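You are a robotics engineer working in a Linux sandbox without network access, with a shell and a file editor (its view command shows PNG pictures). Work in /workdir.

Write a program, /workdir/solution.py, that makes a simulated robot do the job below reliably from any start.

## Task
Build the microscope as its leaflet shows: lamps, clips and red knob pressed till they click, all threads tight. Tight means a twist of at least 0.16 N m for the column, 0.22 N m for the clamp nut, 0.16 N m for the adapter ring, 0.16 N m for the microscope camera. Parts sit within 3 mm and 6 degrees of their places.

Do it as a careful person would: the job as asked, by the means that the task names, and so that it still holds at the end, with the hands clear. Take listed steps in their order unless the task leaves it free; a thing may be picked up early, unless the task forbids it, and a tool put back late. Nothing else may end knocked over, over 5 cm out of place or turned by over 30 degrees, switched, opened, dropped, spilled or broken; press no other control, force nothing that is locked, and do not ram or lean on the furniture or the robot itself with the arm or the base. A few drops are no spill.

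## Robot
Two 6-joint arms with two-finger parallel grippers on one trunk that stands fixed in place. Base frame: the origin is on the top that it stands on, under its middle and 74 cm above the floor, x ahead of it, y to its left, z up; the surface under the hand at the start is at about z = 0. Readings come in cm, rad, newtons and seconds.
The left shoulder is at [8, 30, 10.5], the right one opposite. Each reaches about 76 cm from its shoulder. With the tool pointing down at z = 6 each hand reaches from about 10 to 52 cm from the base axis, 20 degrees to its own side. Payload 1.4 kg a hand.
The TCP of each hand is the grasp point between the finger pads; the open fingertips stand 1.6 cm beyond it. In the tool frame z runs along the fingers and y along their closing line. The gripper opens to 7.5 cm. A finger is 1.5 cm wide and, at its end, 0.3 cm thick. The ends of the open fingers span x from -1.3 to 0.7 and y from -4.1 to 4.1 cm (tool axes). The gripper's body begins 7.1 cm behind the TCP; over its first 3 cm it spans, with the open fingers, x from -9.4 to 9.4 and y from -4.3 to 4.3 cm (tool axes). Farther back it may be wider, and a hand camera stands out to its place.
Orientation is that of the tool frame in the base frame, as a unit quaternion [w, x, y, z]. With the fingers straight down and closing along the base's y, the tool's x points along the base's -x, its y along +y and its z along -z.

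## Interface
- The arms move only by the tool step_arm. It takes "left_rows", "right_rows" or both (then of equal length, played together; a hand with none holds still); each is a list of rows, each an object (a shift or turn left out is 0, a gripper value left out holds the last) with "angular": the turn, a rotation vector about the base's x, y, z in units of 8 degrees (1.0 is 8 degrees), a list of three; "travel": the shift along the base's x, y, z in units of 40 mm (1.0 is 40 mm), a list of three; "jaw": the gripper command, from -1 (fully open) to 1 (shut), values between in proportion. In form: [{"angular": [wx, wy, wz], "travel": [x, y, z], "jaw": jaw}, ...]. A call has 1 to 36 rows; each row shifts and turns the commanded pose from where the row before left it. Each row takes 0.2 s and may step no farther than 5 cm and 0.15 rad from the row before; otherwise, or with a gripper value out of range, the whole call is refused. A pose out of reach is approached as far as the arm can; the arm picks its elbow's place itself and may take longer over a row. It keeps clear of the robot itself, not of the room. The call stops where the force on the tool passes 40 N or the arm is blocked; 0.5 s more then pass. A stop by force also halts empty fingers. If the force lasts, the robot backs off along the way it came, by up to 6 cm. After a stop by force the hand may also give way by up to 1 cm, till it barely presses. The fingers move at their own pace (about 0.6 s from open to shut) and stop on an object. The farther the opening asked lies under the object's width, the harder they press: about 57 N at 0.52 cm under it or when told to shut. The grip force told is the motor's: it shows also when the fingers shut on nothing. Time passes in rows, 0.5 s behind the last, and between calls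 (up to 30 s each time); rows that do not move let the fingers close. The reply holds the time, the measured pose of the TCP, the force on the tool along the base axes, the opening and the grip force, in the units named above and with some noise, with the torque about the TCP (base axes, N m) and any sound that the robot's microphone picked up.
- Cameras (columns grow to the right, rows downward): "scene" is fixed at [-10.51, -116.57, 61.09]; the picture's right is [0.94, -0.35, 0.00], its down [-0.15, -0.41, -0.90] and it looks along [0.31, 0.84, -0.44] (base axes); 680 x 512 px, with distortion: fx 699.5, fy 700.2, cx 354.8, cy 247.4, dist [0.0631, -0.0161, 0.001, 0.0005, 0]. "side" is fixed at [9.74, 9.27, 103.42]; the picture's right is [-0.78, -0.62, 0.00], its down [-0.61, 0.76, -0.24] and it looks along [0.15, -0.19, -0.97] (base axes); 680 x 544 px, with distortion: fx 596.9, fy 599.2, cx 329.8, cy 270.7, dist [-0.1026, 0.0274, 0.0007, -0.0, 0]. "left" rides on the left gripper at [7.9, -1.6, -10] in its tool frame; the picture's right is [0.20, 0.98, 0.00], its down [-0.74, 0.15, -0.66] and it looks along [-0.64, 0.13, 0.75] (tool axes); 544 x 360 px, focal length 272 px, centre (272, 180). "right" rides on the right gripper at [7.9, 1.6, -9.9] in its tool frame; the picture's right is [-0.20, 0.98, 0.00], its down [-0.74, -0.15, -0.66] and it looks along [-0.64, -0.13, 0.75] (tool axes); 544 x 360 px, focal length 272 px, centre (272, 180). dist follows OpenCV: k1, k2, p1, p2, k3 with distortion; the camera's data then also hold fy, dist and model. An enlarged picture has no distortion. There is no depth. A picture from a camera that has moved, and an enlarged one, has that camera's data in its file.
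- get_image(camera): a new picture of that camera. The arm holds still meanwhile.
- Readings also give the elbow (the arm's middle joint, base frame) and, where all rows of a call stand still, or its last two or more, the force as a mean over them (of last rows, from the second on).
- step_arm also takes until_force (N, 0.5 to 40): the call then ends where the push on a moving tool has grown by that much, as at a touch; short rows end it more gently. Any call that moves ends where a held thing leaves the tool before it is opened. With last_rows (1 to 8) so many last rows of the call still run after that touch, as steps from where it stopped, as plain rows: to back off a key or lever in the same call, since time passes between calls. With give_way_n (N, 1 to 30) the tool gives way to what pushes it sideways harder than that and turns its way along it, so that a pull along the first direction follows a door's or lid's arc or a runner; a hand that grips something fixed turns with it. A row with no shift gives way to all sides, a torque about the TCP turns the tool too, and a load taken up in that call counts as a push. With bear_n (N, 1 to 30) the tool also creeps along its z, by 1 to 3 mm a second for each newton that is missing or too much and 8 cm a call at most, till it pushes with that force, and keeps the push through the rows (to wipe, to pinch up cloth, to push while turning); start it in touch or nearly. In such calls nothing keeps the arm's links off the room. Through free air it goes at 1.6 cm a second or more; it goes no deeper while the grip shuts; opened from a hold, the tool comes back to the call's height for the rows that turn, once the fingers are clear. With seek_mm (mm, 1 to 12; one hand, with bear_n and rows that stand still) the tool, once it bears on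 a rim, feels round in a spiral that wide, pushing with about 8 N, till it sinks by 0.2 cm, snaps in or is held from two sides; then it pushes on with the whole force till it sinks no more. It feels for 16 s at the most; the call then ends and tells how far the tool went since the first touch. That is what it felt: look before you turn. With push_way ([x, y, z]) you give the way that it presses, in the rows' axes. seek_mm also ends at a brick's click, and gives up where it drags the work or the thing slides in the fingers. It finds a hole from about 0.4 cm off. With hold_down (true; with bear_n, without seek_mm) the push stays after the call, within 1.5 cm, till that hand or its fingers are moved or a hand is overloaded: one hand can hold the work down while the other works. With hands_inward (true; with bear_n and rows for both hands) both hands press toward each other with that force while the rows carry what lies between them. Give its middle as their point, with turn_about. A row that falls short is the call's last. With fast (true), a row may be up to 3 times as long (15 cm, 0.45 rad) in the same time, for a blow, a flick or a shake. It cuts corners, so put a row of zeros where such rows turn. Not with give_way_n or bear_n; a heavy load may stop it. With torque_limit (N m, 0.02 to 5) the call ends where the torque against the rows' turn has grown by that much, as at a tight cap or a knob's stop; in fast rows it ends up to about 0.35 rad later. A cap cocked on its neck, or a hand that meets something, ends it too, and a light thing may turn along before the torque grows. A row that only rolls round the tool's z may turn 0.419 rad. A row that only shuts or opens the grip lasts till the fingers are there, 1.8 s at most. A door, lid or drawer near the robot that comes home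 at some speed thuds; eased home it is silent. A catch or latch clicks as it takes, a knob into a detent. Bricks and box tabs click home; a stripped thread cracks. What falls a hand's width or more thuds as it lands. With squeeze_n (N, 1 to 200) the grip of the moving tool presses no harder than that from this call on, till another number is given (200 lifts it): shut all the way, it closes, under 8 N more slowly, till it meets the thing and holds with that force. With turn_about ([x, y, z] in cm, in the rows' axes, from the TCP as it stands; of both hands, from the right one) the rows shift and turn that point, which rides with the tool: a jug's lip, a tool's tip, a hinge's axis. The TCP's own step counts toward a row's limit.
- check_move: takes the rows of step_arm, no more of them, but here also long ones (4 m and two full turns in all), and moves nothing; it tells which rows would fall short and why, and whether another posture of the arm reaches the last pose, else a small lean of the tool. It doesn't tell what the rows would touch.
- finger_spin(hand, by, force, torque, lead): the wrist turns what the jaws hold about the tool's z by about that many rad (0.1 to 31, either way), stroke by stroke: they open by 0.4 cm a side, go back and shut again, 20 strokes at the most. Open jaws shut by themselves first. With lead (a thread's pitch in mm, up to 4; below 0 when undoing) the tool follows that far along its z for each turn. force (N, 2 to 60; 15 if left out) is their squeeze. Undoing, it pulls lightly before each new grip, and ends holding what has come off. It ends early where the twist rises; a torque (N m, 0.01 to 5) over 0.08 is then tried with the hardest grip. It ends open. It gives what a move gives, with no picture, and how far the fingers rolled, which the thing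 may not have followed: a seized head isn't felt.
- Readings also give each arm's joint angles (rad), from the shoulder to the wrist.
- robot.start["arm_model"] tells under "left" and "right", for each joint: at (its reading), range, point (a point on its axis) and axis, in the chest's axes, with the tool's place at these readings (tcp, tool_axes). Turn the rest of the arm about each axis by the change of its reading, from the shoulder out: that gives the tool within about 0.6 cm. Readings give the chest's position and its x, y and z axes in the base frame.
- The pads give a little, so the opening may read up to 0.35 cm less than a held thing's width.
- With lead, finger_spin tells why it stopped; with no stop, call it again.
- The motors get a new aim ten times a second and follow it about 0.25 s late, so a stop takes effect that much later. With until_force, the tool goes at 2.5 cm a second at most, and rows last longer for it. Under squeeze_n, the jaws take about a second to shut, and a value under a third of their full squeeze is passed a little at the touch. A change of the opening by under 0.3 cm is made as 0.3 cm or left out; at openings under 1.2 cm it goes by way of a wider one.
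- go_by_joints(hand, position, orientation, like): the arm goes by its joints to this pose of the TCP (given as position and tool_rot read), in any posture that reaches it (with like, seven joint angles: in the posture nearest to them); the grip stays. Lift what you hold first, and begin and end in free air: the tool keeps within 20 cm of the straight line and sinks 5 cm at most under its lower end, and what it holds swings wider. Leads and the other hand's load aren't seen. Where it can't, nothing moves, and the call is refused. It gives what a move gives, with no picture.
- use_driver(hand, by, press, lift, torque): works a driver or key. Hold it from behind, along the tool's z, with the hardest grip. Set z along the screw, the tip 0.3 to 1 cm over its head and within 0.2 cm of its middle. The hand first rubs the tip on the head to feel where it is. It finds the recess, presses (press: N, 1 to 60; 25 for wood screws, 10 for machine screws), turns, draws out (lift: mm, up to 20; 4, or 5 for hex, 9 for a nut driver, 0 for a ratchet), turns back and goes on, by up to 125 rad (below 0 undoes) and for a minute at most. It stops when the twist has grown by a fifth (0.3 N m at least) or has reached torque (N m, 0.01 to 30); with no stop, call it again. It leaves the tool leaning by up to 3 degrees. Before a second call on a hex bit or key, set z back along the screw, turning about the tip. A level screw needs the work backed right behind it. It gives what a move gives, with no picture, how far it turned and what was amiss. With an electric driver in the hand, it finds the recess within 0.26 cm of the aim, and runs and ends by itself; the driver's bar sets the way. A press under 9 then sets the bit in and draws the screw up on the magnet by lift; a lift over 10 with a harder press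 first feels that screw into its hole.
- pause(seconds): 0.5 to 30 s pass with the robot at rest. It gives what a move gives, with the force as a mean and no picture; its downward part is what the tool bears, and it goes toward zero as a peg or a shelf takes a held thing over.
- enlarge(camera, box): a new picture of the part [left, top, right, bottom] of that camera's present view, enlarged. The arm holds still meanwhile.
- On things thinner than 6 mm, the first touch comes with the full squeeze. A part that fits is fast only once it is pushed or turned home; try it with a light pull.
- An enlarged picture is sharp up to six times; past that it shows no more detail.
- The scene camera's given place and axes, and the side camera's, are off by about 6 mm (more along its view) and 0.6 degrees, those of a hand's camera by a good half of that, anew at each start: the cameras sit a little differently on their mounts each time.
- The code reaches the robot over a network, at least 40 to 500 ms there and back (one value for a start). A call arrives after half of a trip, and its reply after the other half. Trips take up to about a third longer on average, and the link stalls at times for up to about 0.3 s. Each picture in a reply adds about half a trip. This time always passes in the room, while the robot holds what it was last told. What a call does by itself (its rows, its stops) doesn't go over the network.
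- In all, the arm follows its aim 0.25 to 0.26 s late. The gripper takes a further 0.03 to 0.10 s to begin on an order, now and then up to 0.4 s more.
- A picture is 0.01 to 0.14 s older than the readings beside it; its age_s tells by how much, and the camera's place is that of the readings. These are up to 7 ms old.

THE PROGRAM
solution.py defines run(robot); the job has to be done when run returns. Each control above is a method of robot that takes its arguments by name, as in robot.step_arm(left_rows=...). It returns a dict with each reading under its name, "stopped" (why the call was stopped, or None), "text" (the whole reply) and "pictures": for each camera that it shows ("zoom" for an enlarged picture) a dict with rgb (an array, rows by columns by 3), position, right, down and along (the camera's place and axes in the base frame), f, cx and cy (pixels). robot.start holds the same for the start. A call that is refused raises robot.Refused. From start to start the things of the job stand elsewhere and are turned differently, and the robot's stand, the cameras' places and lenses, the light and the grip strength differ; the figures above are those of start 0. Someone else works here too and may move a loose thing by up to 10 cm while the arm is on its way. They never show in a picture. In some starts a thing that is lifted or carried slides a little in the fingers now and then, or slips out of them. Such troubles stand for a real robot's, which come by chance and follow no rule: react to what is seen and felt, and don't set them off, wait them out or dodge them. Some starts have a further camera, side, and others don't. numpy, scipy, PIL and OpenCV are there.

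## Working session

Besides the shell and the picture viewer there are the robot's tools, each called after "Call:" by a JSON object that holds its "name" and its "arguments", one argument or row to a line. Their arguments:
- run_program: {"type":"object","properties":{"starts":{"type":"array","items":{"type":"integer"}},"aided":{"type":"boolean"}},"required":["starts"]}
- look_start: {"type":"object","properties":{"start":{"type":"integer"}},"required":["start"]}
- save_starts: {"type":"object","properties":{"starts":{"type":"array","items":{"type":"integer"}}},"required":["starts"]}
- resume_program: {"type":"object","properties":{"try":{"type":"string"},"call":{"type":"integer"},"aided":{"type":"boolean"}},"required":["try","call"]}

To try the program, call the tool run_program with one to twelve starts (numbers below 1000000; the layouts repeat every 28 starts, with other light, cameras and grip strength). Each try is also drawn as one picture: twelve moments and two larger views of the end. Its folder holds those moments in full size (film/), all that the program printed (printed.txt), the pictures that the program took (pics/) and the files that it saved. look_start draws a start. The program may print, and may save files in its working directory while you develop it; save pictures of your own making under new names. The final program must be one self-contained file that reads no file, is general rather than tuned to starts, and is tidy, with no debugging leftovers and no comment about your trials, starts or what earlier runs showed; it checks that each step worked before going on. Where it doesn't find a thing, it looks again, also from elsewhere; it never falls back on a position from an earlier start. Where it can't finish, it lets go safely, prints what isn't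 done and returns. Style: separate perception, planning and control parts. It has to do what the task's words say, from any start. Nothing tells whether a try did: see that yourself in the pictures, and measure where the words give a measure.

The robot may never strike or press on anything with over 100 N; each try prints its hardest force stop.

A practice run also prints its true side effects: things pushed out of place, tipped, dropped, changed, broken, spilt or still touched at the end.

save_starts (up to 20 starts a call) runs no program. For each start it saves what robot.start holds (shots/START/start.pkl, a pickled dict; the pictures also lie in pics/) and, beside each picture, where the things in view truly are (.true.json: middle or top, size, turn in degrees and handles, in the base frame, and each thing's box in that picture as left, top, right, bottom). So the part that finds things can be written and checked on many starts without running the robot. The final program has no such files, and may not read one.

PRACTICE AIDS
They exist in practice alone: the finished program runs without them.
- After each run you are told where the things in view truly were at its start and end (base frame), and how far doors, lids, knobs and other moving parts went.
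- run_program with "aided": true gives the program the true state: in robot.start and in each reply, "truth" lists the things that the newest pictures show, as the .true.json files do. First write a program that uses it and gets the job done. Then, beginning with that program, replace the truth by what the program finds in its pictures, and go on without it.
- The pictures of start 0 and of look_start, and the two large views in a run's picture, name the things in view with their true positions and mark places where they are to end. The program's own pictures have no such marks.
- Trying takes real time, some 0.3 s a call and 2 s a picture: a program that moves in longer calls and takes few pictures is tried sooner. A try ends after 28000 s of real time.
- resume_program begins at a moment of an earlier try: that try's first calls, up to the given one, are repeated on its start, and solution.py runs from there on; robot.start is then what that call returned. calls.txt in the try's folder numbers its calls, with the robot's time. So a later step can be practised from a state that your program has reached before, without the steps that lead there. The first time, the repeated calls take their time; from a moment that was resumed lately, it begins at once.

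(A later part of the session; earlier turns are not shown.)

```bash
cd /workdir
cat src/f_find.py
```

```text
from e_belief import *

# =====================================================================================
# Perception, part 3: searching a picture for a thing whose place is not known.
# =====================================================================================

PICTURE, FOCAL = np.array([544, 360]), 272.4
KIT_AREA, TABLE_AREA = ((9.0, 53.0), (-58.0, 37.0)), ((2.0, 53.0), (-60.0, 37.0))


class Paint:
    """Spots on a shape and round it, with the colour that the shape has there."""

    def __init__(self, view, shape, place, around=(), most=14):
        eye, middle = view.camera[:3, 3], apply(place, shape.middle)
        corners = view.project(apply(place, shape.skin(1.0)))
        low, high = corners.min(0), corners.max(0)
        step = np.sqrt(np.prod(high - low)) / 36
        grid = np.stack(np.meshgrid(*[np.arange(a - 6 * step, b + 6 * step, step) for a, b in zip(low, high)]), -1)
        rays = view.rays(grid.reshape(-1, 2))
        length, which, colour = cast([(shape, place), *around], eye, rays)
        tone = np.log(colour + 25).astype(np.float32)
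        picture, own, near = tone.reshape(*grid.shape[:2], 3), (which == 0).reshape(grid.shape[:2]), np.ones((3, 3), np.uint8)
        even = (cv2.dilate(picture, near) - cv2.erode(picture, near)).max(2) < 0.3
        inner = np.flatnonzero(cv2.erode(np.uint8(own), near) & even)
        apart = cv2.distanceTransform(np.uint8(~own), cv2.DIST_L2, 3).ravel()
        outer = np.flatnonzero((apart > 2.5) & (apart < 4.5) & (which < 0))
        hue = np.round((tone[inner, 0] - tone[inner, 2]) / 0.8) + 5 * (colour[inner].max(1) < 90)
        groups = sorted([inner[hue == h] for h in np.unique(hue)], key=len, reverse=True)
        groups = [g for g in groups if len(g) > 0.03 * len(inner)]
        random = np.random.default_rng(0)
        groups = [random.permutation(g)[:most if i == 0 else most // 3] for i, g in enumerate(groups)]
        groups.append(random.permutation(outer)[:most // 2])
        spots = np.concatenate(groups)
        depth = np.where(which[spots] == 0, length[spots], np.linalg.norm(middle - eye))
        self.points = apply(inv(place), eye + depth[:, None] * rays[spots])
        self.group = np.repeat(np.arange(len(groups)), [len(g) for g in groups])
        self.tone, self.around = tone[spots], self.group == len(groups) - 1
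        self.tone[self.around] = np.median(tone[groups[0]], axis=0)

    def agreement(self, view, pixels, free):
        """How well, from 0 to 1, the picture has these colours at the pixels (..., spot, 2) that are free."""
        miss = view.sample(pixels) - self.tone
        light = miss.mean(-1)
        hue = ((miss - light[..., None]) ** 2).sum(-1) / (0.17 + 0.3 * self.tone.std(1)) ** 2
        like = np.exp(-0.5 * (hue + (np.maximum(np.abs(light + 0.05) - 0.3, 0) / 0.2) ** 2))
        shares = [((like * free)[..., self.group == g].sum(-1) + 0.25) / (free[..., self.group == g].sum(-1) + 0.5)
                  for g in range(self.group.max() + 1)]
        merit = shares[0] * (1 - 0.5 * shares[-1])
        for share in shares[1:-1] if self.around.any() else ():
            merit = merit * (0.5 + 0.5 * share)
        return merit


def free_map(view, things, highest):
    """A coarse picture that is 1 where no thing is in the way that is higher than some level."""
    grid = np.stack(np.meshgrid(*[np.arange(2, n, 4) for n in view.size]), -1)
    rays = view.rays(grid.reshape(-1, 2))
    length, which, colour = cast(things, view.camera[:3, 3], rays)
    is_floor = (view.camera[2, 3] + np.minimum(length, 1e3) * rays[:, 2] < highest) & (colour.max(1) > 90)
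    return cv2.erode(np.uint8(((which < 0) | is_floor).reshape(grid.shape[:2])), np.ones((2, 2)))


def is_free(view, free, pixels):
    cells = np.clip((pixels + 0.5) * free.shape[::-1] / view.size, 0, np.subtract(free.shape[::-1], 1)).astype(int)
    return view.inside(pixels, 1) & (free[cells[..., 1], cells[..., 0]] > 0)


def scan(view, shape, rests, area, free, most=3):
    """The likeliest places of a shape in a view; rests are the poses that it may have over a point of the table."""
    eye = view.camera[:3, 3]
    size = np.ptp(apply(rests[0], shape.skin(1.0)), axis=0)
    step = max(0.05 * size[:2].max(), 0.18)
    spots = np.stack(np.meshgrid(*[np.arange(*span, step) for span in area], [0.0]), -1).reshape(-1, 3)
    lifted = spots + EZ * apply(rests[0], shape.middle)[2]
    spots = spots[is_free(view, free, view.project(lifted)) & (unit(eye - lifted)[:, 2] > 0.35)]
    if not len(spots):
        return []
    rests = [shifted(rest, -apply(rest, shape.middle) * (1, 1, 0)) for rest in rests]
    small = view.reduced(int(np.clip(0.9 * step / view.pixel_size(np.median(spots, axis=0)), 1, 6)))
    tiles = np.unique(np.round(unit(eye - spots)[:, :2] / np.clip(2.6 / size[2], 0.3, 3)), axis=0, return_inverse=True)[1].ravel()
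    hopes = []
    for tile in range(tiles.max() + 1):
        some = spots[tiles == tile]
        for index, rest in enumerate(rests):
            if index % 6 == 0:
                paint = Paint(view, shape, shifted(rests[min(index + 3, len(rests) - 1)], some.mean(0)))
            pixels = small.project(apply(rest, paint.points) + some[:, None])
            shown = is_free(small, free, pixels)
            merit = paint.agreement(small, pixels, shown) * np.minimum(shown.mean(1) / 0.7, 1) ** 2
            hopes += [(merit[i], index, some[i]) for i in np.argsort(-merit)[:600] if merit[i] > 0.15]
    bunches = {}
    for merit, index, spot in sorted(hopes, key=lambda hope: -hope[0])[:4000]:
        bunches.setdefault((index // 6, *np.round(spot[:2] / 7)), []).append((merit, shifted(rests[index], spot)))
    peaks = []
    for bunch in [bunch[:200] for bunch in bunches.values()][:14]:
        outline = Outline(small, shape, bunch[0][1], most=80)
        if len(outline.points) >= 12:
            pixels = small.project(np.array([apply(place, outline.points) for _, place in bunch]))
            merits = outline.response(pixels).mean(1) * np.sqrt([merit for merit, _ in bunch])
            peaks.append((merits.max(), bunch[merits.argmax()][1]))
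    best = []
    for merit, place in sorted(peaks, key=lambda peak: -peak[0]):
        if all(gap(place, other)[0] > 1.0 or gap(place, other)[1] > 0.4 for _, other in best):
            best.append((merit, place))
    return [place for merit, place in best[:most] if merit > 0.6 * best[0][0]]


def in_plane(place, shift, yaw, height=0.02, tilt=0.15):
    """Covariance of a thing that stands on something level."""
    turn = carry(pose(turn=place[:3, :3].T))
    return turn @ spread((shift, shift, height), (tilt, tilt, yaw)) @ turn.T


def is_standing(place):
    return tilt_of(place) < 0.03 and abs(place[2, 3]) < 0.25


def resting(rest, seen):
    """A pose of rest, shifted and turned on its level to where the thing was seen."""
    return shifted(turned(rest, EZ * rotvec(seen @ inv(rest))[2], rest[:3, 3]), (seen - rest)[:3, 3] * (1, 1, 0))


def likeness(fit, shape, around=()):
    """How much, from 0 to 1, a fit looks like the thing itself."""
    if fit.count < 20:
        return 0.0
    view, paint = fit.view, Paint(fit.view, shape, fit.place, [*around, *fit.view.hidden_by], 45)
    pixels = view.project(apply(fit.place, paint.points))
    skin = apply(fit.place, shape.skin(1.0))
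    skin = skin[thinned(len(skin), 150)]
    shown = view.inside(view.project(skin)).mean() * share_seen(view.camera[:3, 3], skin, [*around, *view.hidden_by])
    return (fit.share * np.sqrt(paint.agreement(view, pixels, view.inside(pixels)))
            * min(1, shown / (0.6 if shape.reach > 10 else 0.8)))


class Quest:
    """What is known of a thing that is sought: how and where it may lie, and shapes to keep clear of meanwhile.

    Hints are (likeness, spot) pairs, and mistakes are places where a second look did not bear it out."""

    def __init__(self, name, as_laid_out, ghosts=(), hints=()):
        self.poses, self.area = (laid_out(name), KIT_AREA) if as_laid_out else (any_way(name), TABLE_AREA)
        self.has_fallen, self.ghosts, self.hints, self.mistakes = name not in FLOORS and not as_laid_out, ghosts, list(hints), []

    def odds(self, place):
        repeats = sum(np.less(gap(place, old), (1.2, 0.4)).all() for old in self.mistakes)
        return (0.88 if tilt_of(place) > 0.3 else 1.0) * 0.75 ** repeats

    def doubt(self, shape, place, shift, yaw):
        """Unless it stands on the table, a thing may lean on something."""
        if not self.has_fallen or is_standing(place):
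            return in_plane(place, shift, yaw)
        about = carry(pose(shape.middle))
        return about @ in_plane(place, shift, yaw, 0.4, 11) @ about.T


class Eyes:
    """Takes pictures with the hands' cameras and keeps the belief in step with them."""

    def __init__(self, robot, belief):
        self.robot, self.belief = robot, belief
        self.seen, self.missed, self.gone = set(), set(), set()

    def view(self, picture, hand):
        belief = self.belief
        return View(picture, hand, belief.place(hand + " eye"), self.in_the_way(hand))

    def in_the_way(self, hand):
        """What a hand's camera sees of the robot."""
        belief = self.belief
        own_arm = link_things(hand, belief.errors[hand].true_joints())[:2]
        return [*belief.hand_things(hand), *own_arm, *belief.arm_things(OTHER[hand]), (MAST, np.eye(4))]

    def picture(self, hand):
        return self.view(self.robot.get_image(camera=hand)["pictures"][hand], hand)

    def close_up(self, hand, points, margin=1.0):
        """An enlarged picture round some points."""
        local = apply(inv(self.belief.place(hand + " eye")), points)
        pixels = PICTURE / 2 + FOCAL * local[:, :2] / np.maximum(local[:, 2:], 1)
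        size = np.ptp(pixels, axis=0) + 2 * margin * FOCAL / max(local[:, 2].min(), 5)
        size = PICTURE * np.clip((size / PICTURE).max(), 1 / 5, 1)
        if size[0] > 0.8 * PICTURE[0]:
            return self.picture(hand)
        corner = np.clip((pixels.min(0) + pixels.max(0) - size) / 2, 0, PICTURE - size)
        reply = self.robot.enlarge(camera=hand, box=[int(a) for a in (*corner, *(corner + size))])
        return self.view(reply["pictures"]["zoom"], hand)

    def fit(self, view, name, shape=None, **options):
        belief, eye = self.belief, view.hand + " eye"
        view.camera = belief.place(eye)
        view.hidden_by = self.in_the_way(view.hand)
        if name.endswith("fingers"):
            view.hidden_by = view.hidden_by[1:]
        return Fit(view, shape or shape_of(name), belief.place(name), belief.doubt(name, eye),
                   belief.things([name]), **options)

    def accept(self, name, fit):
        view = fit.view
        self.belief.fuse(name, view.hand + " eye", inv(view.camera) @ fit.place, fit.information, fit.pull)

    def measure(self, view, name, least=0.62):
        """Fit a known thing in a view and take the result in if it is sound."""
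        fit = self.fit(view, name)
        fit.sound = fit.count >= 25 and fit.share >= least and fit.surprise < 5.5
        if fit.sound:
            self.accept(name, fit)
            self.gone.discard(name)
        elif fit.count >= 50 and fit.share < 0.09 and self.belief.parent[name] is None:
            self.gone.add(name)
        if fit.sound or fit.count > 100:
            (self.seen if fit.sound else self.missed).add(self.belief.root(name))
        return fit

    def measure_widely(self, view, name):
        """Fit a thing that may lie some way off the place where it is believed to be."""
        arms = [link for link in self.belief.lineage(name) if link in ARMS and self.belief.parent[link] == "base"]
        slack = [(name, spread((0.07, 0.07, 0.25) if arms else 0.35, 3))] + [(arm, spread(0, (0, 0, 4))) for arm in arms]
        for link, more in slack:
            self.belief.loosen(link, more)
        found = self.measure(view, name, 0.7).sound
        for link, more in () if found else slack:
            self.belief.loosen(link, -more)
        return found

    def measure_turned(self, view, name):
        """Fit a thing that is on its spot, but may have been turned any way."""
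        belief, parent = self.belief, self.belief.parent[name]
        local, doubt = belief.local[name], belief.doubt(name, parent)

        def share_at(yaw):
            belief.put(name, local @ upright(0, 0, 0, yaw), spread((0.1, 0.1, 0.2), (2, 2, 6)), parent)
            fit = self.fit(view, name)
            return fit.share * min(1, fit.count / 120)

        share_at(max(np.arange(0, 360, 15) * DEG, key=share_at))
        found = self.measure(view, name, 0.78).sound
        if not found:
            belief.put(name, local, doubt, parent)
        return found

    def measure_fingers(self, view):
        name, opening = view.hand + " fingers", self.belief.opening[view.hand]
        fit = self.fit(view, name, fingers_shape(round(opening, 2)), rim_only=True)
        if fit.share > 0.75 and fit.surprise < 5.5:
            self.accept(name, fit)

    def measure_all(self, view):
        """Fit the known things that a view shows fairly large, the surest first."""
        belief = self.belief
        shown = [name for name in belief.names()
                 if view.inside(view.project(apply(belief.place(name), shape_of(name).middle)), -20)
                 and shape_of(name).reach > 12 * view.pixel_size(belief.place(name)[:3, 3])]
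        return {name: self.measure(view, name, 0.7) for name in sorted(shown, key=lambda n: -shape_of(n).reach)}

    def landed(self, place, middle, eye):
        """A place on the table, moved along the line of sight onto the tray or the base if one of them is there."""
        belief, middle = self.belief, apply(place, middle)
        for floor, (*size, level) in FLOORS.items():
            lift = (eye - middle) * level / (eye - middle)[2]
            if belief.knows(floor) and (np.abs(apply(inv(belief.place(floor)), middle + lift)[:2]) < size).all():
                return shifted(place, lift)
        return place

    def sightings(self, view, name, shape, quest):
        """The places where a view may show a thing, as (likeness, fit), the likeliest first."""
        belief, eye, others, found = self.belief, view.hand + " eye", self.belief.things(), []
        view.camera = belief.place(eye)
        free = free_map(view, view.hidden_by + others, 2.4 if quest.has_fallen else -np.inf)
        for rests in quest.poses:
            for place in scan(view, shape, rests, quest.area, free):
                place = self.landed(place, shape.middle, view.camera[:3, 3]) if quest.has_fallen else place
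                if all(shape_of(other).reach < shape.reach or quest.has_fallen and other in FLOORS
                       for other in belief.clashing(shape, place)):
                    belief.put(name, place, quest.doubt(shape, place, 0.1 * shape.reach + 0.2, 4))
                    fit = Fit(view, shape, place, belief.doubt(name, eye), others)
                    fit.rest, fit.doubt, fit.odds = place, belief.doubt(name, eye), quest.odds(fit.place)
                    found.append((fit.odds * likeness(fit, shape, others), fit))
                    belief.forget(name)
        return sorted(found, key=lambda sighting: -sighting[0])

    def closer_look(self, view, shape, sightings):
        """The best of the sightings round the first one as an enlarged picture shows them: likeness, old fit and new fit."""
        belief, (best, first), found = self.belief, sightings[0], []
        others = belief.things([name for name in belief.clashing(shape, first.place) if shape_of(name).reach < shape.reach])
        close = self.close_up(view.hand, apply(first.place, shape.skin(1.0)), 1.5)
        for merit, rival in sightings[:6]:
            if merit > 0.6 * best and np.linalg.norm(apply(rival.place, shape.middle) - apply(first.place, shape.middle)) < 2:
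                fit = Fit(close, shape, rival.place, rival.doubt / 10, others)
                found.append((rival.odds * likeness(fit, shape, others), rival, fit))
        return max(found, key=lambda sighting: sighting[0])

    def search(self, view, name, quest, sure):
        """Look for a thing in a view.  An unsure sighting is kept as a hint, and two fair ones make a find."""
        belief, shape = self.belief, self.belief.with_fittings(name)
        sightings = self.sightings(view, name, shape, quest)
        if not sightings or sightings[0][0] < 0.3:
            return False
        merit, first, fit = self.closer_look(view, shape, sightings)
        spot = apply(fit.place, shape.middle)
        log("sighting", name, fit.view.n, sightings[0][0], merit, fit.share, fit.place[:2, 3], fit.place[2, 3], -fit.place[2, :3])
        earlier = max([old for old, there in quest.hints if np.linalg.norm(there - spot) < 1.5], default=0)
        if merit < sure and min(merit, earlier) < max(sure - 0.13, 0.44):
            quest.hints += [(merit, spot)] * bool(merit > 0.3)
            return False
        place = resting(first.rest, fit.place)
        belief.put(name, place, quest.doubt(shape, place, 5, 8))
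        self.accept(name, fit)
        return True
```

```bash
cd /workdir && cat src/j_crew.py src/m_build.py
```

```text
from i_control import *

# =====================================================================================
# Control, part 2: the two arms together, getting about and looking.
# =====================================================================================

TRAY_ZONE = Shape(box((31, 50), (-43, -22), (9, 21), BLACK))
SURVEY = (("left", (33, -9), 1.0), ("left", (38, 12), 1.0), ("left", (20, 8), 1.0), ("left", (22, 26), 1.0),
          ("left", (30, -8), 0.6), ("right", (33, -13), 1.0), ("right", (32, -27), 1.0), ("right", (34, -42), 1.0))
SHOW = np.array([1, 1, 1, 57.3, 57.3, 57.3])


def log(*words):
    pass


def checkpoint(*words):
    pass


class Missing(Trouble):
    """A thing that is not where it was thought to be."""

    def __init__(self, name):
        super().__init__(f"the {name} is not where it should be")
        self.name = name


def rest_postures(hand):
    """Postures that are out of the way, swung out farther and farther."""
    tool = pose(arm_foot(hand) + (19, 5 * SIDE[hand], 21), tool_turn(15 * DEG * SIDE[hand], 24 * DEG))
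    return [joints_for(hand, turned(tool, EZ * SIDE[hand] * angle * DEG, arm_foot(hand))) for angle in (0, 25, 50, 75)]


def staleness(way, tried):
    """How much a direction of view is like those tried."""
    return sum(15 * max(0, way @ old - 0.8) for old in tried)


def points_of(name, place, heights=(-np.inf, np.inf)):
    """Some points on a part, between two heights on it."""
    skin = shape_of(name).skin(1.0)
    skin = skin[(skin[:, 2] > heights[0]) & (skin[:, 2] < heights[1])]
    return apply(place, skin[thinned(len(skin), 60)])


class Crew:
    def __init__(self, robot, belief=None):
        self.belief = belief or Belief()
        self.eyes = Eyes(robot, self.belief)
        self.arms = {hand: Arm(robot, self.belief, hand) for hand in SIDE}
        self.sought = {name: Quest(name, True) for name in ON_TABLE}
        self.sought["tray"].ghosts = [(TRAY_ZONE, np.eye(4))]
        self.unproven, self.swept, self.busy, self.bench = {}, [], set(), None

    def room(self, hand, extra=(), **options):
        """As long as something is sought, the hand keeps above the tallest part."""
        quests = [*self.sought.values(), *self.unproven.values()]
        ghosts = [ghost for quest in quests for ghost in quest.ghosts]
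        return Room(self.belief, hand, extra=[*extra, *ghosts], level=9.7 if quests else 0, **options)

    def may_move(self, hand):
        return hand not in self.busy and not self.belief.held(hand)

    def free_hand(self, spot):
        return min(SIDE, key=lambda hand: (not self.may_move(hand), -SIDE[hand] * (spot[1] + 5)))

    def rise(self, arm):
        """Up from the start pose, straight at first, leaning out as the wrist needs it."""
        tool = arm.tool
        across = np.cross(EZ, unit((tool[:3, 3] - arm_foot(arm.hand)) * (1, 1, 0)))
        stages = [(tool[2, 3] + 2.5, 3), (18, 13)] + [(25.5, 29)] * (arm.hand == "right")
        raised = [(shifted(tool, EZ * (z - tool[2, 3])), lean) for z, lean in stages]
        arm.line(*[turned(t, -across * lean * DEG, t[:3, 3]) for t, lean in raised], step=1.5)

    def park(self, hand, stops=(None,)):
        """Rest an arm well away from some postures of the other one."""
        def apart(q):
            return min(5.0, *[arms_apart(self.belief, {hand: q, OTHER[hand]: stop}) for stop in stops])

        self.arms[hand].go(max(rest_postures(hand), key=apart), self.room(hand))

    def heed(self):
        """A part that has been seen to be gone from its place on the table may now be in the way anywhere."""
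        for name in sorted(self.eyes.gone & set(PARTS)):
            self.eyes.gone.remove(name)
            if self.belief.knows(name) and self.belief.parent[name] is None:
                raise Missing(name)

    def go(self, hand, q, later=()):
        """Move one arm, and first the other one out of its way, also for the tool poses that come later."""
        self.heed()
        arm, other = self.arms[hand], OTHER[hand]
        stops = [q] + [arm.posture(tool) for tool in later]
        if self.may_move(other) and any(arms_apart(self.belief, {hand: s, other: None}) < 4.5 for s in stops):
            self.park(other, stops)
        try:
            arm.go(q, self.room(hand))
        except NoWay:
            if self.may_move(other):
                self.park(other, [*stops, *np.linspace(arm.joints, q, 3)])
            arm.go(q, self.room(hand, apart=2.5))

    def keep_free(self, hand, tools):
        """Keep the other arm out of the space that this one is about to use."""
        arm = self.arms[hand]
        self.swept = [thing for tool in tools for thing in self.belief.arm_things(hand, arm.posture(tool))]

    def withdraw(self, hand, extra=()):
        """Draw a hand straight away from whatever it is close to."""
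        arm, room = self.arms[hand], self.room(hand, extra, apart=0.5)
        if room.clearance(arm.joints, room.body()) < 1.2:
            away = way_out(room, arm.tool, room.body())
            with suppress(Trouble):
                arm.line(shifted(arm.tool, -2.5 * arm.tool[:3, 2]) if away is None else away)

    # ---------------------------------------------------------------- finding things

    def view_from(self, hand, points, distance, dislike, things=()):
        """Take a free hand to the best viewpoint for some points that it can get to."""
        arm, room = self.arms[hand], self.room(hand, swept=self.swept, apart=4.0)
        for _, q in zip(range(10 * self.may_move(hand)), viewpoints(room, points, distance, dislike, things)):
            with suppress(NoWay):
                if effort(q, arm.joints) > 3:
                    arm.go(q, self.room(hand), 1)
                return

    def look_at(self, spot, distance, steepness, hand, sure=0.6, tried=()):
        """Look for things round a spot on the table, from another side than those tried."""
        other = OTHER[hand]
        if self.may_move(other) and np.linalg.norm(self.arms[other].tool[:2, 3] - spot[:2]) < 22:
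            self.park(other)
        self.view_from(hand, [spot], distance, lambda way: 4 * abs(steepness - way[2]) + staleness(way, tried) / 2)
        self.look_round(hand, sure)

    def look_round(self, hand, sure=0.6):
        """Look for all that is sought; a smaller thing in the very place of a find was a piece of that one."""
        belief, view = self.belief, self.eyes.picture(hand)
        self.eyes.measure_fingers(view)
        self.eyes.measure_all(view)
        for name, quest in list(self.sought.items()):
            if name == "base" or belief.knows("base"):
                if self.eyes.search(view, name, quest, 0.47 if name == "tray" else sure):
                    log("found", name, untwist(belief.place(name)) * SHOW)
                    del self.sought[name]
                    if quest.has_fallen and not is_standing(belief.place(name)):
                        self.unproven[name] = quest
                    for other in belief.clashing(shape_of(name), belief.place(name)):
                        if other in PARTS and belief.parent[other] is None and shape_of(other).reach < shape_of(name).reach:
                            log("mistaken", other)
                            belief.forget(other)
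                            self.sought[other] = Quest(other, self.bench is None)
                    if belief.riders(name):
                        self.eyes.measure_all(view)

    def survey(self):
        for arm in self.arms.values():
            if arm.tool[2, 3] < 17:
                self.rise(arm)
        for hand, spot, steepness in SURVEY:
            self.look_at(np.array([*spot, 0]), 30, steepness, hand)
        self.find_all()
        self.bench = np.array([self.belief.place(name)[:2, 3] for name in self.belief.names()])

    def free_spots(self, name, *shunned):
        """Spots where the kit was laid out and away from some things, those between a part and the base first."""
        edges = ConvexHull(self.bench).equations
        spots = np.mgrid[16:45:4, -30:27:4].reshape(2, -1).T
        spots = spots[(spots @ edges[:, :2].T + edges[:, 2]).max(1) < 0]
        for other in shunned:
            spots = spots[np.linalg.norm(spots - self.belief.place(other)[:2, 3], axis=1) > 15]
        return spots[np.argsort(np.linalg.norm(spots - 0.5 * self.belief.place(name)[:2, 3] - (13, -3), axis=1))]

    def find(self, name):
        """Look for a thing that is not known: from several sides where there are hints of it, and all over the table."""
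        quest, steepness, looks = self.sought[name], cycle((0.8, 0.95, 0.65)), []

        def sides_tried(spot):
            return [way for old, way in looks if np.linalg.norm(spot - old) < 3]

        for sweep, (sure, shift) in enumerate(((0.6, 0), (0.53, -6), (0.47, 4))):
            spots, followed = [np.array([x + shift, y - shift, 0]) for y in (24, 8, -8, -24, -40) for x in (22, 38)], 0
            while spots and name in self.sought:
                hints = [spot for _, spot in sorted(quest.hints, key=lambda hint: -hint[0]) if len(sides_tried(spot)) < 3 + sweep]
                spot, followed = (hints[0], followed + 1) if hints and followed < 7 else (spots.pop(0), followed)
                log("looking for", name, spot)
                hand = self.free_hand(spot)
                self.look_at(spot, 22 + shape_of(name).reach, next(steepness), hand, sure, sides_tried(spot))
                looks.append((spot, unit(self.belief.place(hand + " eye")[:3, 3] - spot)))
        if name in self.sought:
            raise Trouble(f"the {name} is not to be found")

    def find_all(self):
        for _ in range(2 * len(self.sought) + 5):
            if self.sought:
                self.find(next(iter(self.sought)))
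            while self.unproven:
                name, quest = next(iter(self.unproven.items()))
                if self.belief.knows(name) and not self.size_up(name):
                    quest.mistakes.append(self.belief.place(name))
                    self.belief.forget(name)
                    self.sought[name] = quest
                del self.unproven[name]
        if self.sought:
            raise Trouble(f"the {next(iter(self.sought))} is not to be made out")

    def find_again(self, name):
        """Look for a thing that has been moved or has fallen, first round the place where it was."""
        belief = self.belief
        was = apply(belief.place(name), shape_of(name).middle) * (1, 1, 0)
        tall = [name, *belief.riders(name)] if belief.parent[name] or belief.riders(name) else []
        self.sought[name] = Quest(name, False, [(shape_of(thing), belief.place(thing)) for thing in tall], [(0.43, was)])
        self.eyes.gone.discard(name)
        belief.forget(name)
        self.look_round(min(SIDE, key=lambda hand: np.linalg.norm(self.arms[hand].tool[:3, 3] - was)))
        self.find_all()

    def size_up(self, name):
        """Whether further views bear out a thing that was found lying; they also tell how it leans."""
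        points, tried, sound = points_of(name, self.belief.place(name)), [], []
        while sum(sound) < 2 and len(sound) < 4:
            hand = self.free_hand(points[0])
            self.watch(hand, name, points, tried, 0.75)
            sound.append(self.eyes.measure(self.eyes.close_up(hand, points), name, 0.72).sound)
        log("sized up", name, sound, self.belief.place(name)[:3, 3], -self.belief.place(name)[2, :3])
        return sum(sound) == 2

    # ---------------------------------------------------------------- measuring things

    def survey_site(self, hand, name, points):
        """A picture enlarged round some points, in which the parts in place, but for one, have been measured."""
        belief, view = self.belief, self.eyes.close_up(hand, points)
        for other in belief.names():
            if other != name and belief.root(other) == "base":
                self.eyes.measure(view, other, 0.6)
        return view

    def inspect(self, hand, name, points):
        view = self.survey_site(hand, name, points)
        fit = self.eyes.measure(view, name, 0.55)
        return fit.sound or fit.count > 60 and self.eyes.measure_widely(view, name)

    def confirm(self, name, hand):
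        """Whether a thing is about where it should be, as seen by a hand's camera that is brought to look."""
        points = points_of(name, self.belief.place(name))
        if self.sees(hand, name, points) < 0.5:
            self.watch(hand, name, points, height=0.7)
        return self.inspect(hand, name, points)

    def relocate(self, name):
        """Whether a thing is about where it should be, as seen from any of several sides."""
        place, tried = self.belief.place(name), []
        points = points_of(name, place)
        circle = np.vstack([points_of(name, place @ upright(0, 0, 0, yaw)) for yaw in np.arange(4) * np.pi / 2])
        for hand in 2 * sorted(SIDE, key=lambda hand: -SIDE[hand] * points[0, 1]):
            self.watch(hand, name, points, tried, 0.65)
            if self.inspect(hand, name, points):
                return True
            if self.belief.parent[name] and shows_yaw(name) and self.eyes.measure_turned(self.eyes.close_up(hand, circle), name):
                return True
        return False

    def sees(self, hand, name, points):
        """The share of some points on a part that a hand's camera sees from where it is."""
        belief = self.belief
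        eye, local = belief.place(hand + " eye")[:3, 3], apply(inv(belief.place(hand + " eye")), points)
        inside = (np.abs(FOCAL * local[:, :2]) < PICTURE / 2 * local[:, 2:]).all(1) & (local[:, 2] < 32)
        things = belief.things([name]) + belief.hand_things(hand) + belief.arm_things(OTHER[hand])
        return inside.mean() * share_seen(eye, points, things)

    def watch(self, hand, name, points, tried=None, height=0.4):
        """Bring a hand's camera to see some points across the other camera's line of sight, from a side not tried."""
        belief, middle, tried = self.belief, np.mean(points, axis=0), [] if tried is None else tried
        first = unit(belief.place(OTHER[hand] + " eye")[:3, 3] - middle)

        def dislike(way):
            return 3 * (way @ first) ** 2 + 2 * abs(way[2] - height) + staleness(way, tried)

        self.view_from(hand, points, 20, dislike, belief.things([name]) + belief.arm_things(OTHER[hand]))
        tried.append(unit(belief.place(hand + " eye")[:3, 3] - middle))
        self.eyes.measure_all(self.eyes.picture(hand))
from l_screw import *

# =====================================================================================
# The job, part 3: the order of things, and what to do when a step has not come off.
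# =====================================================================================

UNFIXED = ("clip", "lamp", "ring light", "monitor")


class Builder(Handler):
    def __init__(self, robot, belief=None):
        super().__init__(robot, belief)
        self.done, self.eased = [], 0.0

    def build(self):
        self.persist(self.survey)
        for _ in range(3):
            for name in self.left_to_do():
                self.persist(self.install, name)
                self.done.append(name)
                checkpoint(self, name)
            self.persist(self.look_over)
            if not self.left_to_do():
                return self.persist(self.stand_back)
        raise Trouble("some parts don't stay in place")

    def left_to_do(self):
        return [name for name in PARTS if name not in self.done]

    def install(self, name):
        if self.load is not None and self.load.name != name:
            self.lay_down(name)
        self.find_all()
        self.allow_settling()
        if self.belief.parent[name] != PARTS[name].host:
            putting = self.fetch(name)
            self.deliver(self.load, putting)
        self.finish(name)

    def finish(self, name):
        """Do what is left to do with a part that is on its host."""
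        if PARTS[name].thread and name not in self.homed:
            {"column": self.screw, "nut": self.clamp, "adapter": self.run_on, "camera": self.ratchet}[name](name)
        for _ in range(0 if PARTS[name].thread else 3):
            if not self.is_home(name):
                self.set_right(name)
        if not self.is_home(name):
            raise Trouble(f"the {name} is not home")
        self.homed.add(name)
        self.settle_down(name)
        if "camera" in self.homed:
            self.secure((1.45 if "monitor" in self.homed else 1.1) * DEG)

    def look_over(self):
        """Measure afresh the parts that a touch can shift or turn; one that has been disturbed is to be done again."""
        belief = self.belief
        self.done = [name for name in self.done if belief.parent[name] == PARTS[name].host]
        doubts = {name: spread(0.2, (4, 4, 3 * shows_yaw(name))) for name in self.done if kind(name) in UNFIXED}
        for name, doubt in doubts.items():
            belief.loosen(name, doubt)
        self.measure_arms()
        for name, doubt in doubts.items():
            if np.diag(belief.doubt(name, PARTS[name].host))[:3].min() > 0.17 ** 2 or not self.is_home(name, 5 * DEG):
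                belief.loosen(name, doubt)
                if not self.relocate(name):
                    if name not in self.clicked:
                        raise Missing(name)
                elif not self.is_home(name, 5 * DEG):
                    self.done.remove(name)
            log("LOOKED OVER", name, self.miss_of(name) * SHOW, name in self.done)

    def stand_back(self):
        for hand in SIDE:
            self.park(hand)

    # ---------------------------------------------------------------- parts on their hosts

    def is_home(self, name, askew=3 * DEG):
        part, miss = PARTS[name], self.miss_of(name)
        tilt = np.hypot(*miss[3:5])
        off = np.linalg.norm(miss[:3]) + 3 * tilt if part.is_poised else miss[2]
        return (off < 0.25 and abs(miss[5]) < askew and tilt < 5 * DEG + tilt_of(part.sag)
                and (part.joint != "click" or name in self.clicked))

    def set_right(self, name):
        """Take hold of a part on its host again, to turn it, lower it or press it home."""
        log("REDO", name)
        self.set_home(self.take_in_place(name, self.holds_in_place(name)))

    def settle_down(self, name):
        """Take a part to be on its seat, turned as it was last seen."""
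        local = self.rest_of(name) @ upright(0, 0, 0, yaw_of(inv(PARTS[name].seat) @ self.belief.local[name]))
        self.belief.put(name, local, spread((0.04, 0.04, 0.06), (0.7, 0.7, shows_yaw(name))), PARTS[name].host)

    def allow_settling(self):
        """Parts that lie loosely on the microscope may have shifted a little."""
        for name in self.done:
            if PARTS[name].joint == "loose":
                self.belief.loosen(name, spread(0.02, (0.4, 0.4, 0.6 * shows_yaw(name))))

    # ---------------------------------------------------------------- threads

    def screw(self, name):
        screwing = Screwing(self, name)
        screwing.tighten()
        screwing.leave()

    def clamp(self, name):
        self.screw(name)
        self.clamped, self.eased = True, 0.0
        for clamped in (*ARMS, "washer"):
            self.settle_down(clamped)

    def run_on(self, name):
        """Run the adapter down till the lens turns along; it is drawn tight together with the camera."""
        screwing = Screwing(self, name)
        screwing.run_down(4.3)
        screwing.leave()

    def ratchet(self, name):
        ratchet = Ratchet(self, name)
        ratchet.run_down(4.3 if self.miss_of(name)[2] > 0.1 else 1.5)
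        ratchet.tighten()
        ratchet.face_front()
        ratchet.leave()

    # ---------------------------------------------------------------- the three arms on the column

    def measure_arms(self):
        """Measure against the base how those of the arms are turned that are not held."""
        belief, arms = self.belief, [name for name in ARMS if self.belief.parent[name] == "base"]
        for name in arms:
            self.settle_down(name)
        self.allow_creep(2.0)
        points = np.vstack([points_of(name, belief.place(name))[::3] for name in ("base", "column", *arms)])
        for asides in ((0.45, 1.4), (1.4, 0.45)):
            for hand, aside in zip(SIDE, asides):
                front = belief.place("base")[:3, :3] @ unit((-aside * SIDE[hand], -1, 0.9))
                self.view_from(hand, points, 28, lambda way: 5 * np.linalg.norm(way - front), belief.arm_things(OTHER[hand]))
                self.survey_site(hand, None, points)
            doubts = {name: np.sqrt(belief.doubt(name, "base")[5, 5]) for name in arms}
            log("ARMS", np.array([self.miss_of(name)[5] for name in arms]) / DEG, np.array([*doubts.values()]) / DEG)
            if max(doubts.values()) < 0.33 * DEG:
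                break
        if max(doubts.values()) > DEG:
            raise Missing(max(doubts, key=doubts.get))
        return {name: self.miss_of(name)[5] for name in arms}

    def swing(self, name, yaw=0.0):
        """Turn a clamped arm to a yaw."""
        log("SWING", name, yaw / DEG)
        load = self.take_in_place(name, self.holds_in_place(name), yaw)
        for held in (load, self.steadied, load) if self.steadied else (load,):
            self.square_up(held)
        self.set_down_in_place(load)

    def true_arms(self, within):
        """The arms creep round the column when they are worked on.  Under the nut they turn as one, unless one is held."""
        for attempt in range(5):
            yaws = self.measure_arms()
            low, high = min(yaws.values()), max(yaws.values())
            if max(-low, high) < within + 0.1 * attempt * DEG:
                return
            self.eased += max(0, -yaws["screen bracket"])
            anchors = anchorings(self.belief, self.planner) if high - low > 1.2 * within else []
            if not anchors:
                self.swing("focus arm", yaws["focus arm"] - (low + high) / 2)
                continue
            self.steady(anchors)
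            for name in ("focus arm", "lamp bracket"):
                if abs(self.measure_arms()[name]) > 0.7 * within:
                    self.swing(name)
            self.let_be()
        raise Trouble("the arms don't stay true")

    def secure(self, within):
        """Turning the arms back may ease the nut, and tightening the nut drags the arms along."""
        self.true_arms(within)
        if self.eased > 8 * DEG:
            self.clamp("nut")
            self.true_arms(within)

    # ---------------------------------------------------------------- when a step has not come off

    def free_load(self, load):
        """Draw a held part out of its fit, or tell that it has left the hand."""
        arm, miss = self.arms[load.hand], load.miss()
        in_fit = np.hypot(*miss[:2]) < 1.0 and miss[2] < load.part.depth + 0.5
        if abs(arm.shut() + 0.15 - load.grip.width) > 0.6:
            if in_fit:
                self.belief.put(load.name, *self.landing(load))
            else:
                self.belief.hang(load.name, None)
            self.load, arm.weight = None, 0.0
            return False
        if in_fit and load.name in self.homed or self.has_clicked(load):
            self.set_down_in_place(load)
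        elif in_fit:
            with suppress(Trouble):
                arm.line(load.swung(load.part.depth + 1.2), step=0.5)
        return True

    def clear_hands(self):
        self.swept, self.busy = [], set()
        self.let_be()
        for hand, arm in self.arms.items():
            if not self.belief.held(hand):
                arm.relax()
                if arm.reply.get(hand + "_finger_force", 0) > 5:
                    arm.open(min(self.belief.opening[hand] + 1.2, OPEN))
                self.withdraw(hand)

    def recover(self, trouble):
        """Get the hands clear and the belief right again."""
        belief, load = self.belief, self.load
        missing = trouble.name if isinstance(trouble, Missing) else None
        if load is not None and not self.free_load(load):
            missing = load.name
        self.clear_hands()
        if missing and belief.root(missing) not in SIDE:
            for name in reversed(belief.lineage(missing)):
                if name in PARTS and belief.parent[name] is None or not self.relocate(name):
                    return self.find_again(name)
        elif isinstance(trouble, NoWay):
            for hand in filter(self.may_move, SIDE):
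                with suppress(NoWay):
                    self.park(hand)
            if isinstance(trouble, HemmedIn) and self.attempt >= 2 and belief.parent[trouble.name] in (None, "tray"):
                self.make_room(trouble.name)

    def make_room(self, name):
        other = obstacle(self.belief, name, self.attempt)
        log("MAKE ROOM", name, other)
        if other and self.load is None:
            planner = self.planner(other)
            ways = planner.resting_places(planner.pickings(), self.free_spots(other, name))
            self.pick_up(other, [(cost, way.first) for cost, way in ways])
            self.lay_down(name)

    def persist(self, step, *arguments):
        last = None
        for self.attempt in range(8):
            try:
                if last:
                    self.recover(last)
                return step(*arguments)
            except (Trouble, np.linalg.LinAlgError) as trouble:
                log("TROUBLE", trouble)
                checkpoint(self, "trouble")
                last = trouble
        raise last

    def lay_down(self, *shunned):
        """Put whatever is in a hand on a free spot of the table, away from some things."""
        load = self.load
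        if load is not None and self.free_load(load) and self.load is not None:
            ways = self.planner(load.name).resting_places([(0.0, load.taking())], self.free_spots(load.name, *shunned))
            if not ways:
                raise NoWay(f"no place to set the {load.name} down")
            self.put_aside(load, ways[0][1].place)

    def give_up(self, trouble):
        for step in (self.lay_down, self.clear_hands, self.stand_back):
            with suppress(Trouble):
                step()
        print(f"Stopped: {trouble}. Not done: {', '.join(self.left_to_do()) or 'the last look, standing back'}.")


def run(robot):
    builder = Builder(robot)
    try:
        builder.build()
        print("The microscope is built.")
    except (Trouble, np.linalg.LinAlgError) as trouble:
        builder.give_up(trouble)
```

```bash
cd /workdir && for s in 60 67 80 81 111 62 56 57 58 70 71 72; do echo "== $s"; grep -E "DROPPED|TROUBLE|SKIPPED|MAKE ROOM|found .*\[|mistaken|sized up" runs/056_start$s/log.txt | awk 'NR>0' | grep -vE "^ *[0-9]{1,2} " | cut -c1-170 | head -40; done
```

```text
== 60
188 DROPPED lamp 1 [ 38.69 -25.72  11.3 ]
188 TROUBLE practice drop
197 found lamp 1 [  37.06  -26.33    0.54   87.56   46.31 -105.52]
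203 sized up lamp 1 [np.True_, np.True_] [ 37.02 -26.26   0.64] [ 0.98  0.08 -0.15]
222 TROUBLE the lamp 1 is not where it should be
414 TROUBLE the lamp bracket is not where it should be
418 found lamp bracket [ 26.39   5.51   0.03  -0.03   0.02 -88.34]
831 DROPPED lens [38.2  21.28  2.75]
831 TROUBLE practice drop
840 found lens [37.25 21.72 -0.    0.02  0.06  0.01]
== 67
442 DROPPED spacer [32.97  7.83 17.3 ]
442 TROUBLE practice drop
453 found spacer [ 19.55  24.83   1.2  -45.46  81.22  45.61]
459 sized up spacer [np.True_, np.True_] [19.7  24.48  1.54] [ 1.  0. -0.]
637 TROUBLE the nut is not where it should be
641 found nut [28.32 24.9   0.01  0.03  0.03  0.02]
1178 DROPPED monitor [ 44.21 -41.97   4.2 ]
1178 TROUBLE practice drop
1182 TROUBLE the right arm was stopped on its way: stopped in row 7 (right hand): the held thing left the tool; the commanded pose is now the measured one
1195 found monitor [ 32.13 -13.54   1.87  -5.    20.63  -0.49]
1207 sized up monitor [np.False_, np.False_, np.False_, np.False_] [ 32.13 -13.57   1.87] [ 0.35  0.09 -0.93]
1258 found monitor [ 46.08 -43.14   0.16 -55.84  55.01 -64.82]
1270 sized up monitor [np.False_, np.False_, np.False_, np.False_] [ 45.9  -43.17   0.42] [ 0.1   0.96 -0.26]
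1314 found monitor [  32.57  -13.69    7.32 -118.15   -1.66  135.23]
1326 sized up monitor [np.False_, np.False_, np.False_, np.False_] [ 32.57 -13.69   7.32] [ 0.99  0.02 -0.13]
1329 found monitor [ 46.9  -43.78   0.06 -59.32  56.28 -63.73]
1341 sized up monitor [np.False_, np.False_, np.True_, np.False_] [ 45.48 -43.2    1.09] [ 0.07  0.98 -0.2 ]
1347 found monitor [ 23.75  -9.57   2.05   7.22  13.02 -89.95]
1359 sized up monitor [np.False_, np.False_, np.False_, np.False_] [23.76 -9.57  2.05] [ 0.22  0.06 -0.97]
1367 found monitor [ 47.14 -43.86   0.24 -59.87  56.41 -64.24]
1379 sized up monitor [np.False_, np.False_, np.False_, np.False_] [ 47.14 -43.86   0.24] [ 0.08  0.97 -0.22]
1446 found monitor [  28.25   -3.17    2.85   -0.66 -125.81 -127.51]
1459 sized up monitor [np.False_, np.False_, np.False_, np.False_] [28.25 -3.17  2.85] [-0.02 -1.   -0.01]
1459 TROUBLE the monitor is not to be made out
1519 found monitor [ 50.92   7.3    5.64 -78.63  68.88  54.3 ]
1531 sized up monitor [np.False_, np.False_, np.False_, np.False_] [50.92  7.31  5.64] [0.97 0.2  0.15]
1583 found monitor [ 45.91 -41.76  -0.24  -8.75 -21.9   96.76]
1595 sized up monitor [np.False_, np.False_, np.False_, np.False_] [ 45.91 -41.76  -0.24] [-0.12  0.34 -0.93]
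1601 found monitor [ 23.4  -12.41   1.9   -9.84   0.85 -89.13]
1613 sized up monitor [np.False_, np.False_, np.False_, np.False_] [ 23.4  -12.41   1.9 ] [-0.1   0.12 -0.99]
1640 found monitor [ 33.13   0.24   0.32 -61.9   -4.97   4.04]
1652 sized up monitor [np.False_, np.False_, np.False_, np.False_] [33.13  0.24  0.32] [-0.04  0.88 -0.47]
1696 found monitor [  25.72  -13.77    8.26 -134.76    0.54 -117.93]
1708 sized up monitor [np.False_, np.False_, np.False_, np.False_] [ 25.72 -13.77   8.26] [-0.99  0.02  0.13]
1714 found monitor [ 28.37 -13.79   6.18   1.4   69.57   1.6 ]
1726 sized up monitor [np.False_, np.False_, np.False_, np.False_] [ 28.37 -13.79   6.18] [ 0.94 -0.03 -0.35]
1735 found monitor [ 53.81 -20.27   6.39 157.45 -53.42 -41.87]
1747 sized up monitor [np.False_, np.False_, np.False_, np.False_] [ 53.8  -20.28   6.38] [ 0.4  -0.29  0.87]
1747 TROUBLE the monitor is not to be made out
1761 found monitor [ 47.87 -44.4   -0.02 -59.52  55.51 -63.21]
== 80
260 DROPPED column [ 34.6  -29.81   5.  ]
260 TROUBLE practice drop
267 found column [ 34.79 -30.52   2.25   0.38  94.46  -0.36]
273 sized up column [np.True_, np.True_] [ 34.88 -30.53   2.15] [1.   0.   0.08]
610 TROUBLE the nut is not where it should be
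633 found nut [41.97 33.18  0.    0.01  0.02  0.  ]
829 TROUBLE no way to take the adapter
833 TROUBLE no way to take the adapter
837 MAKE ROOM adapter camera
851 DROPPED camera [17.   13.17  2.26]
851 TROUBLE practice drop
866 TROUBLE no way to take the adapter
870 MAKE ROOM adapter None
870 TROUBLE no way to take the adapter
874 MAKE ROOM adapter None
874 TROUBLE no way to take the adapter
== 81
173 DROPPED clip 2 [ 40.04 -45.9   23.99]
173 TROUBLE practice drop
241 found clip 2 [ 38.49  22.79   0.72  48.84 -43.96  79.44]
253 sized up clip 2 [np.False_, np.False_, np.False_, np.False_] [38.47 22.78  0.72] [-0.86 -0.06 -0.5 ]
== 111
231 DROPPED lamp 2 [ 34.37 -34.28   4.67]
231 TROUBLE practice drop
244 found lamp 2 [ 32.73 -34.36   1.35  51.66 -46.32 -75.09]
250 sized up lamp 2 [np.True_, np.True_] [ 32.74 -34.36   1.43] [ 0.01 -0.9  -0.44]
260 TROUBLE the right hand doesn't get to its hold
269 TROUBLE the lamp 2 is not where it should be
277 found lamp 2 [ 32.89 -34.4    1.31 -10.47 -88.61 -13.14]
283 sized up lamp 2 [np.True_, np.True_] [ 32.79 -34.41   1.45] [-1.   -0.02 -0.02]
292 TROUBLE the right hand doesn't get to its hold
477 TROUBLE the left arm was stopped on its way: stopped in row 5 (left hand): the held thing left the tool; the commanded pose is now the measured one
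486 found collar [26.18 13.18  0.    0.01 -0.01  0.  ]
767 TROUBLE the screen bracket is not home
984 DROPPED lens [38.33 13.69 11.03]
984 TROUBLE practice drop
993 found lens [37.6  14.07 -0.    0.01  0.04  0.  ]
== 62
114 TROUBLE the knob doesn't go in
166 TROUBLE the knob doesn't go in
222 TROUBLE the knob doesn't go in
274 TROUBLE the knob doesn't go in
328 TROUBLE the knob doesn't go in
328 SKIPPED knob cut off
666 TROUBLE the spacer is not where it should be
670 found spacer [34.21 13.7  -0.    0.03  0.02 -0.  ]
1291 DROPPED monitor [ 39.67 -29.59  10.43]
1291 TROUBLE practice drop
1298 found monitor [ 38.14 -28.24   1.38  52.2  -84.12 -74.85]
1307 sized up monitor [np.True_, np.False_, np.True_] [ 38.13 -28.23   1.35] [-0.16 -0.99 -0.  ]
1357 TROUBLE no hold in which the monitor can be put home
1416 TROUBLE no hold in which the monitor can be put home
1469 TROUBLE no hold in which the monitor can be put home
1524 TROUBLE no hold in which the monitor can be put home
1584 TROUBLE no hold in which the monitor can be put home
1584 SKIPPED monitor cut off
== 56
366 DROPPED collar [28.27  7.17 12.97]
366 TROUBLE practice drop
377 found collar [34.37  4.1  -0.   -0.01 -0.    0.  ]
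627 DROPPED washer [ 39.92 -20.95  18.54]
627 TROUBLE practice drop
636 found washer [ 39.75 -20.88  -0.    -0.01  -0.01  -0.  ]
636 TROUBLE no way to take the washer
640 MAKE ROOM washer monitor
664 TROUBLE no way to take the washer
668 MAKE ROOM washer None
668 TROUBLE no way to take the washer
672 MAKE ROOM washer None
672 TROUBLE no way to take the washer
676 MAKE ROOM washer None
676 TROUBLE no way to take the washer
676 SKIPPED washer cut off
1170 TROUBLE the focus arm is not where it should be
== 57
113 DROPPED clip 1 [ 41.37 -43.45   3.81]
113 TROUBLE practice drop
177 found clip 1 [ 47.95 -24.55   0.64 -10.46   7.22 170.96]
188 sized up clip 1 [np.False_, np.False_, np.False_, np.False_] [ 47.95 -24.56   0.69] [ 0.13 -0.07 -0.99]
230 found clip 1 [ 48.6  -15.35   0.67   8.27   4.41   4.25]
242 sized up clip 1 [np.False_, np.False_, np.False_, np.False_] [ 48.72 -15.31   0.45] [ 0.07 -0.14 -0.99]
355 found clip 1 [ 50.29  13.23   0.73   4.56   9.85 170.22]
367 sized up clip 1 [np.False_, np.False_, np.False_, np.False_] [50.28 13.24  0.72] [-0.04 -0.12 -0.99]
373 found clip 1 [ 48.32 -15.87   0.88 -41.15 -23.7  -21.52]
385 sized up clip 1 [np.False_, np.False_, np.False_, np.False_] [ 48.32 -15.85   0.89] [-0.49  0.55 -0.68]
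396 found clip 1 [ 26.39 -60.41   0.67 -91.19  28.45 -26.51]
408 sized up clip 1 [np.False_, np.False_, np.False_, np.False_] [ 26.37 -60.4    0.67] [-0.    1.    0.08]
== 58
292 DROPPED column [ 42.63 -17.94   5.83]
292 TROUBLE practice drop
305 found column [ 42.25 -18.64   1.39  62.86  74.1  -62.  ]
305 mistaken ring light
311 sized up column [np.True_, np.True_] [ 42.27 -18.63   1.52] [ 1.   -0.    0.03]
331 found ring light [ 39.37 -25.5   -0.    -0.01   0.03  -0.01]
878 TROUBLE the left hand was stopped: the arm can't take that pose from this posture
975 DROPPED adapter [30.29 15.18  5.92]
975 TROUBLE practice drop
996 found adapter [ 36.36  14.86   2.21   0.28 178.21  -1.08]
1008 sized up adapter [np.True_, np.False_, np.False_, np.False_] [36.3  14.89  2.18] [ 0.01 -0.    1.  ]
1112 TROUBLE the adapter is not to be found
1228 TROUBLE the adapter is not to be found
1352 TROUBLE the adapter is not to be found
1485 TROUBLE the adapter is not to be found
1625 TROUBLE the adapter is not to be found
== 70
100 found plate [ 36.27 -30.93   1.39   8.22  13.63   0.46]
109 sized up plate [np.False_, np.True_, np.True_] [ 36.19 -30.93   1.5 ] [ 0.24 -0.14 -0.96]
576 DROPPED screen bracket [43.71 23.37  6.23]
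576 TROUBLE practice drop
590 found screen bracket [ 44.54  23.6    2.41  68.81 -72.48 -79.96]
602 sized up screen bracket [np.False_, np.False_, np.True_, np.True_] [44.49 23.63  1.53] [ 0.04 -1.   -0.01]
602 TROUBLE no way to take the screen bracket
606 MAKE ROOM screen bracket lens
627 TROUBLE no way to take the screen bracket
631 MAKE ROOM screen bracket nut
654 TROUBLE no way to take the screen bracket
658 MAKE ROOM screen bracket None
658 TROUBLE no way to take the screen bracket
662 MAKE ROOM screen bracket None
662 TROUBLE no way to take the screen bracket
== 71
178 TROUBLE no way to take the lamp 1
182 TROUBLE no way to take the lamp 1
186 MAKE ROOM lamp 1 column
367 TROUBLE the column doesn't go in
== 72
235 TROUBLE the right arm was stopped on its way: stopped in row 5 (right hand): the held thing left the tool; the commanded pose is now the measured one
247 found lamp 2 [ 31.04 -40.8    1.39 -11.33 -77.38 -64.74]
252 sized up lamp 2 [np.True_, np.True_] [ 30.98 -40.79   1.46] [-0.83 -0.47 -0.29]
869 TROUBLE the left arm was stopped on its way: stopped in row 6 (left hand): the held thing left the tool; the commanded pose is now the measured one
881 found adapter [28.02 28.31 -0.    0.01 -0.    0.  ]
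```

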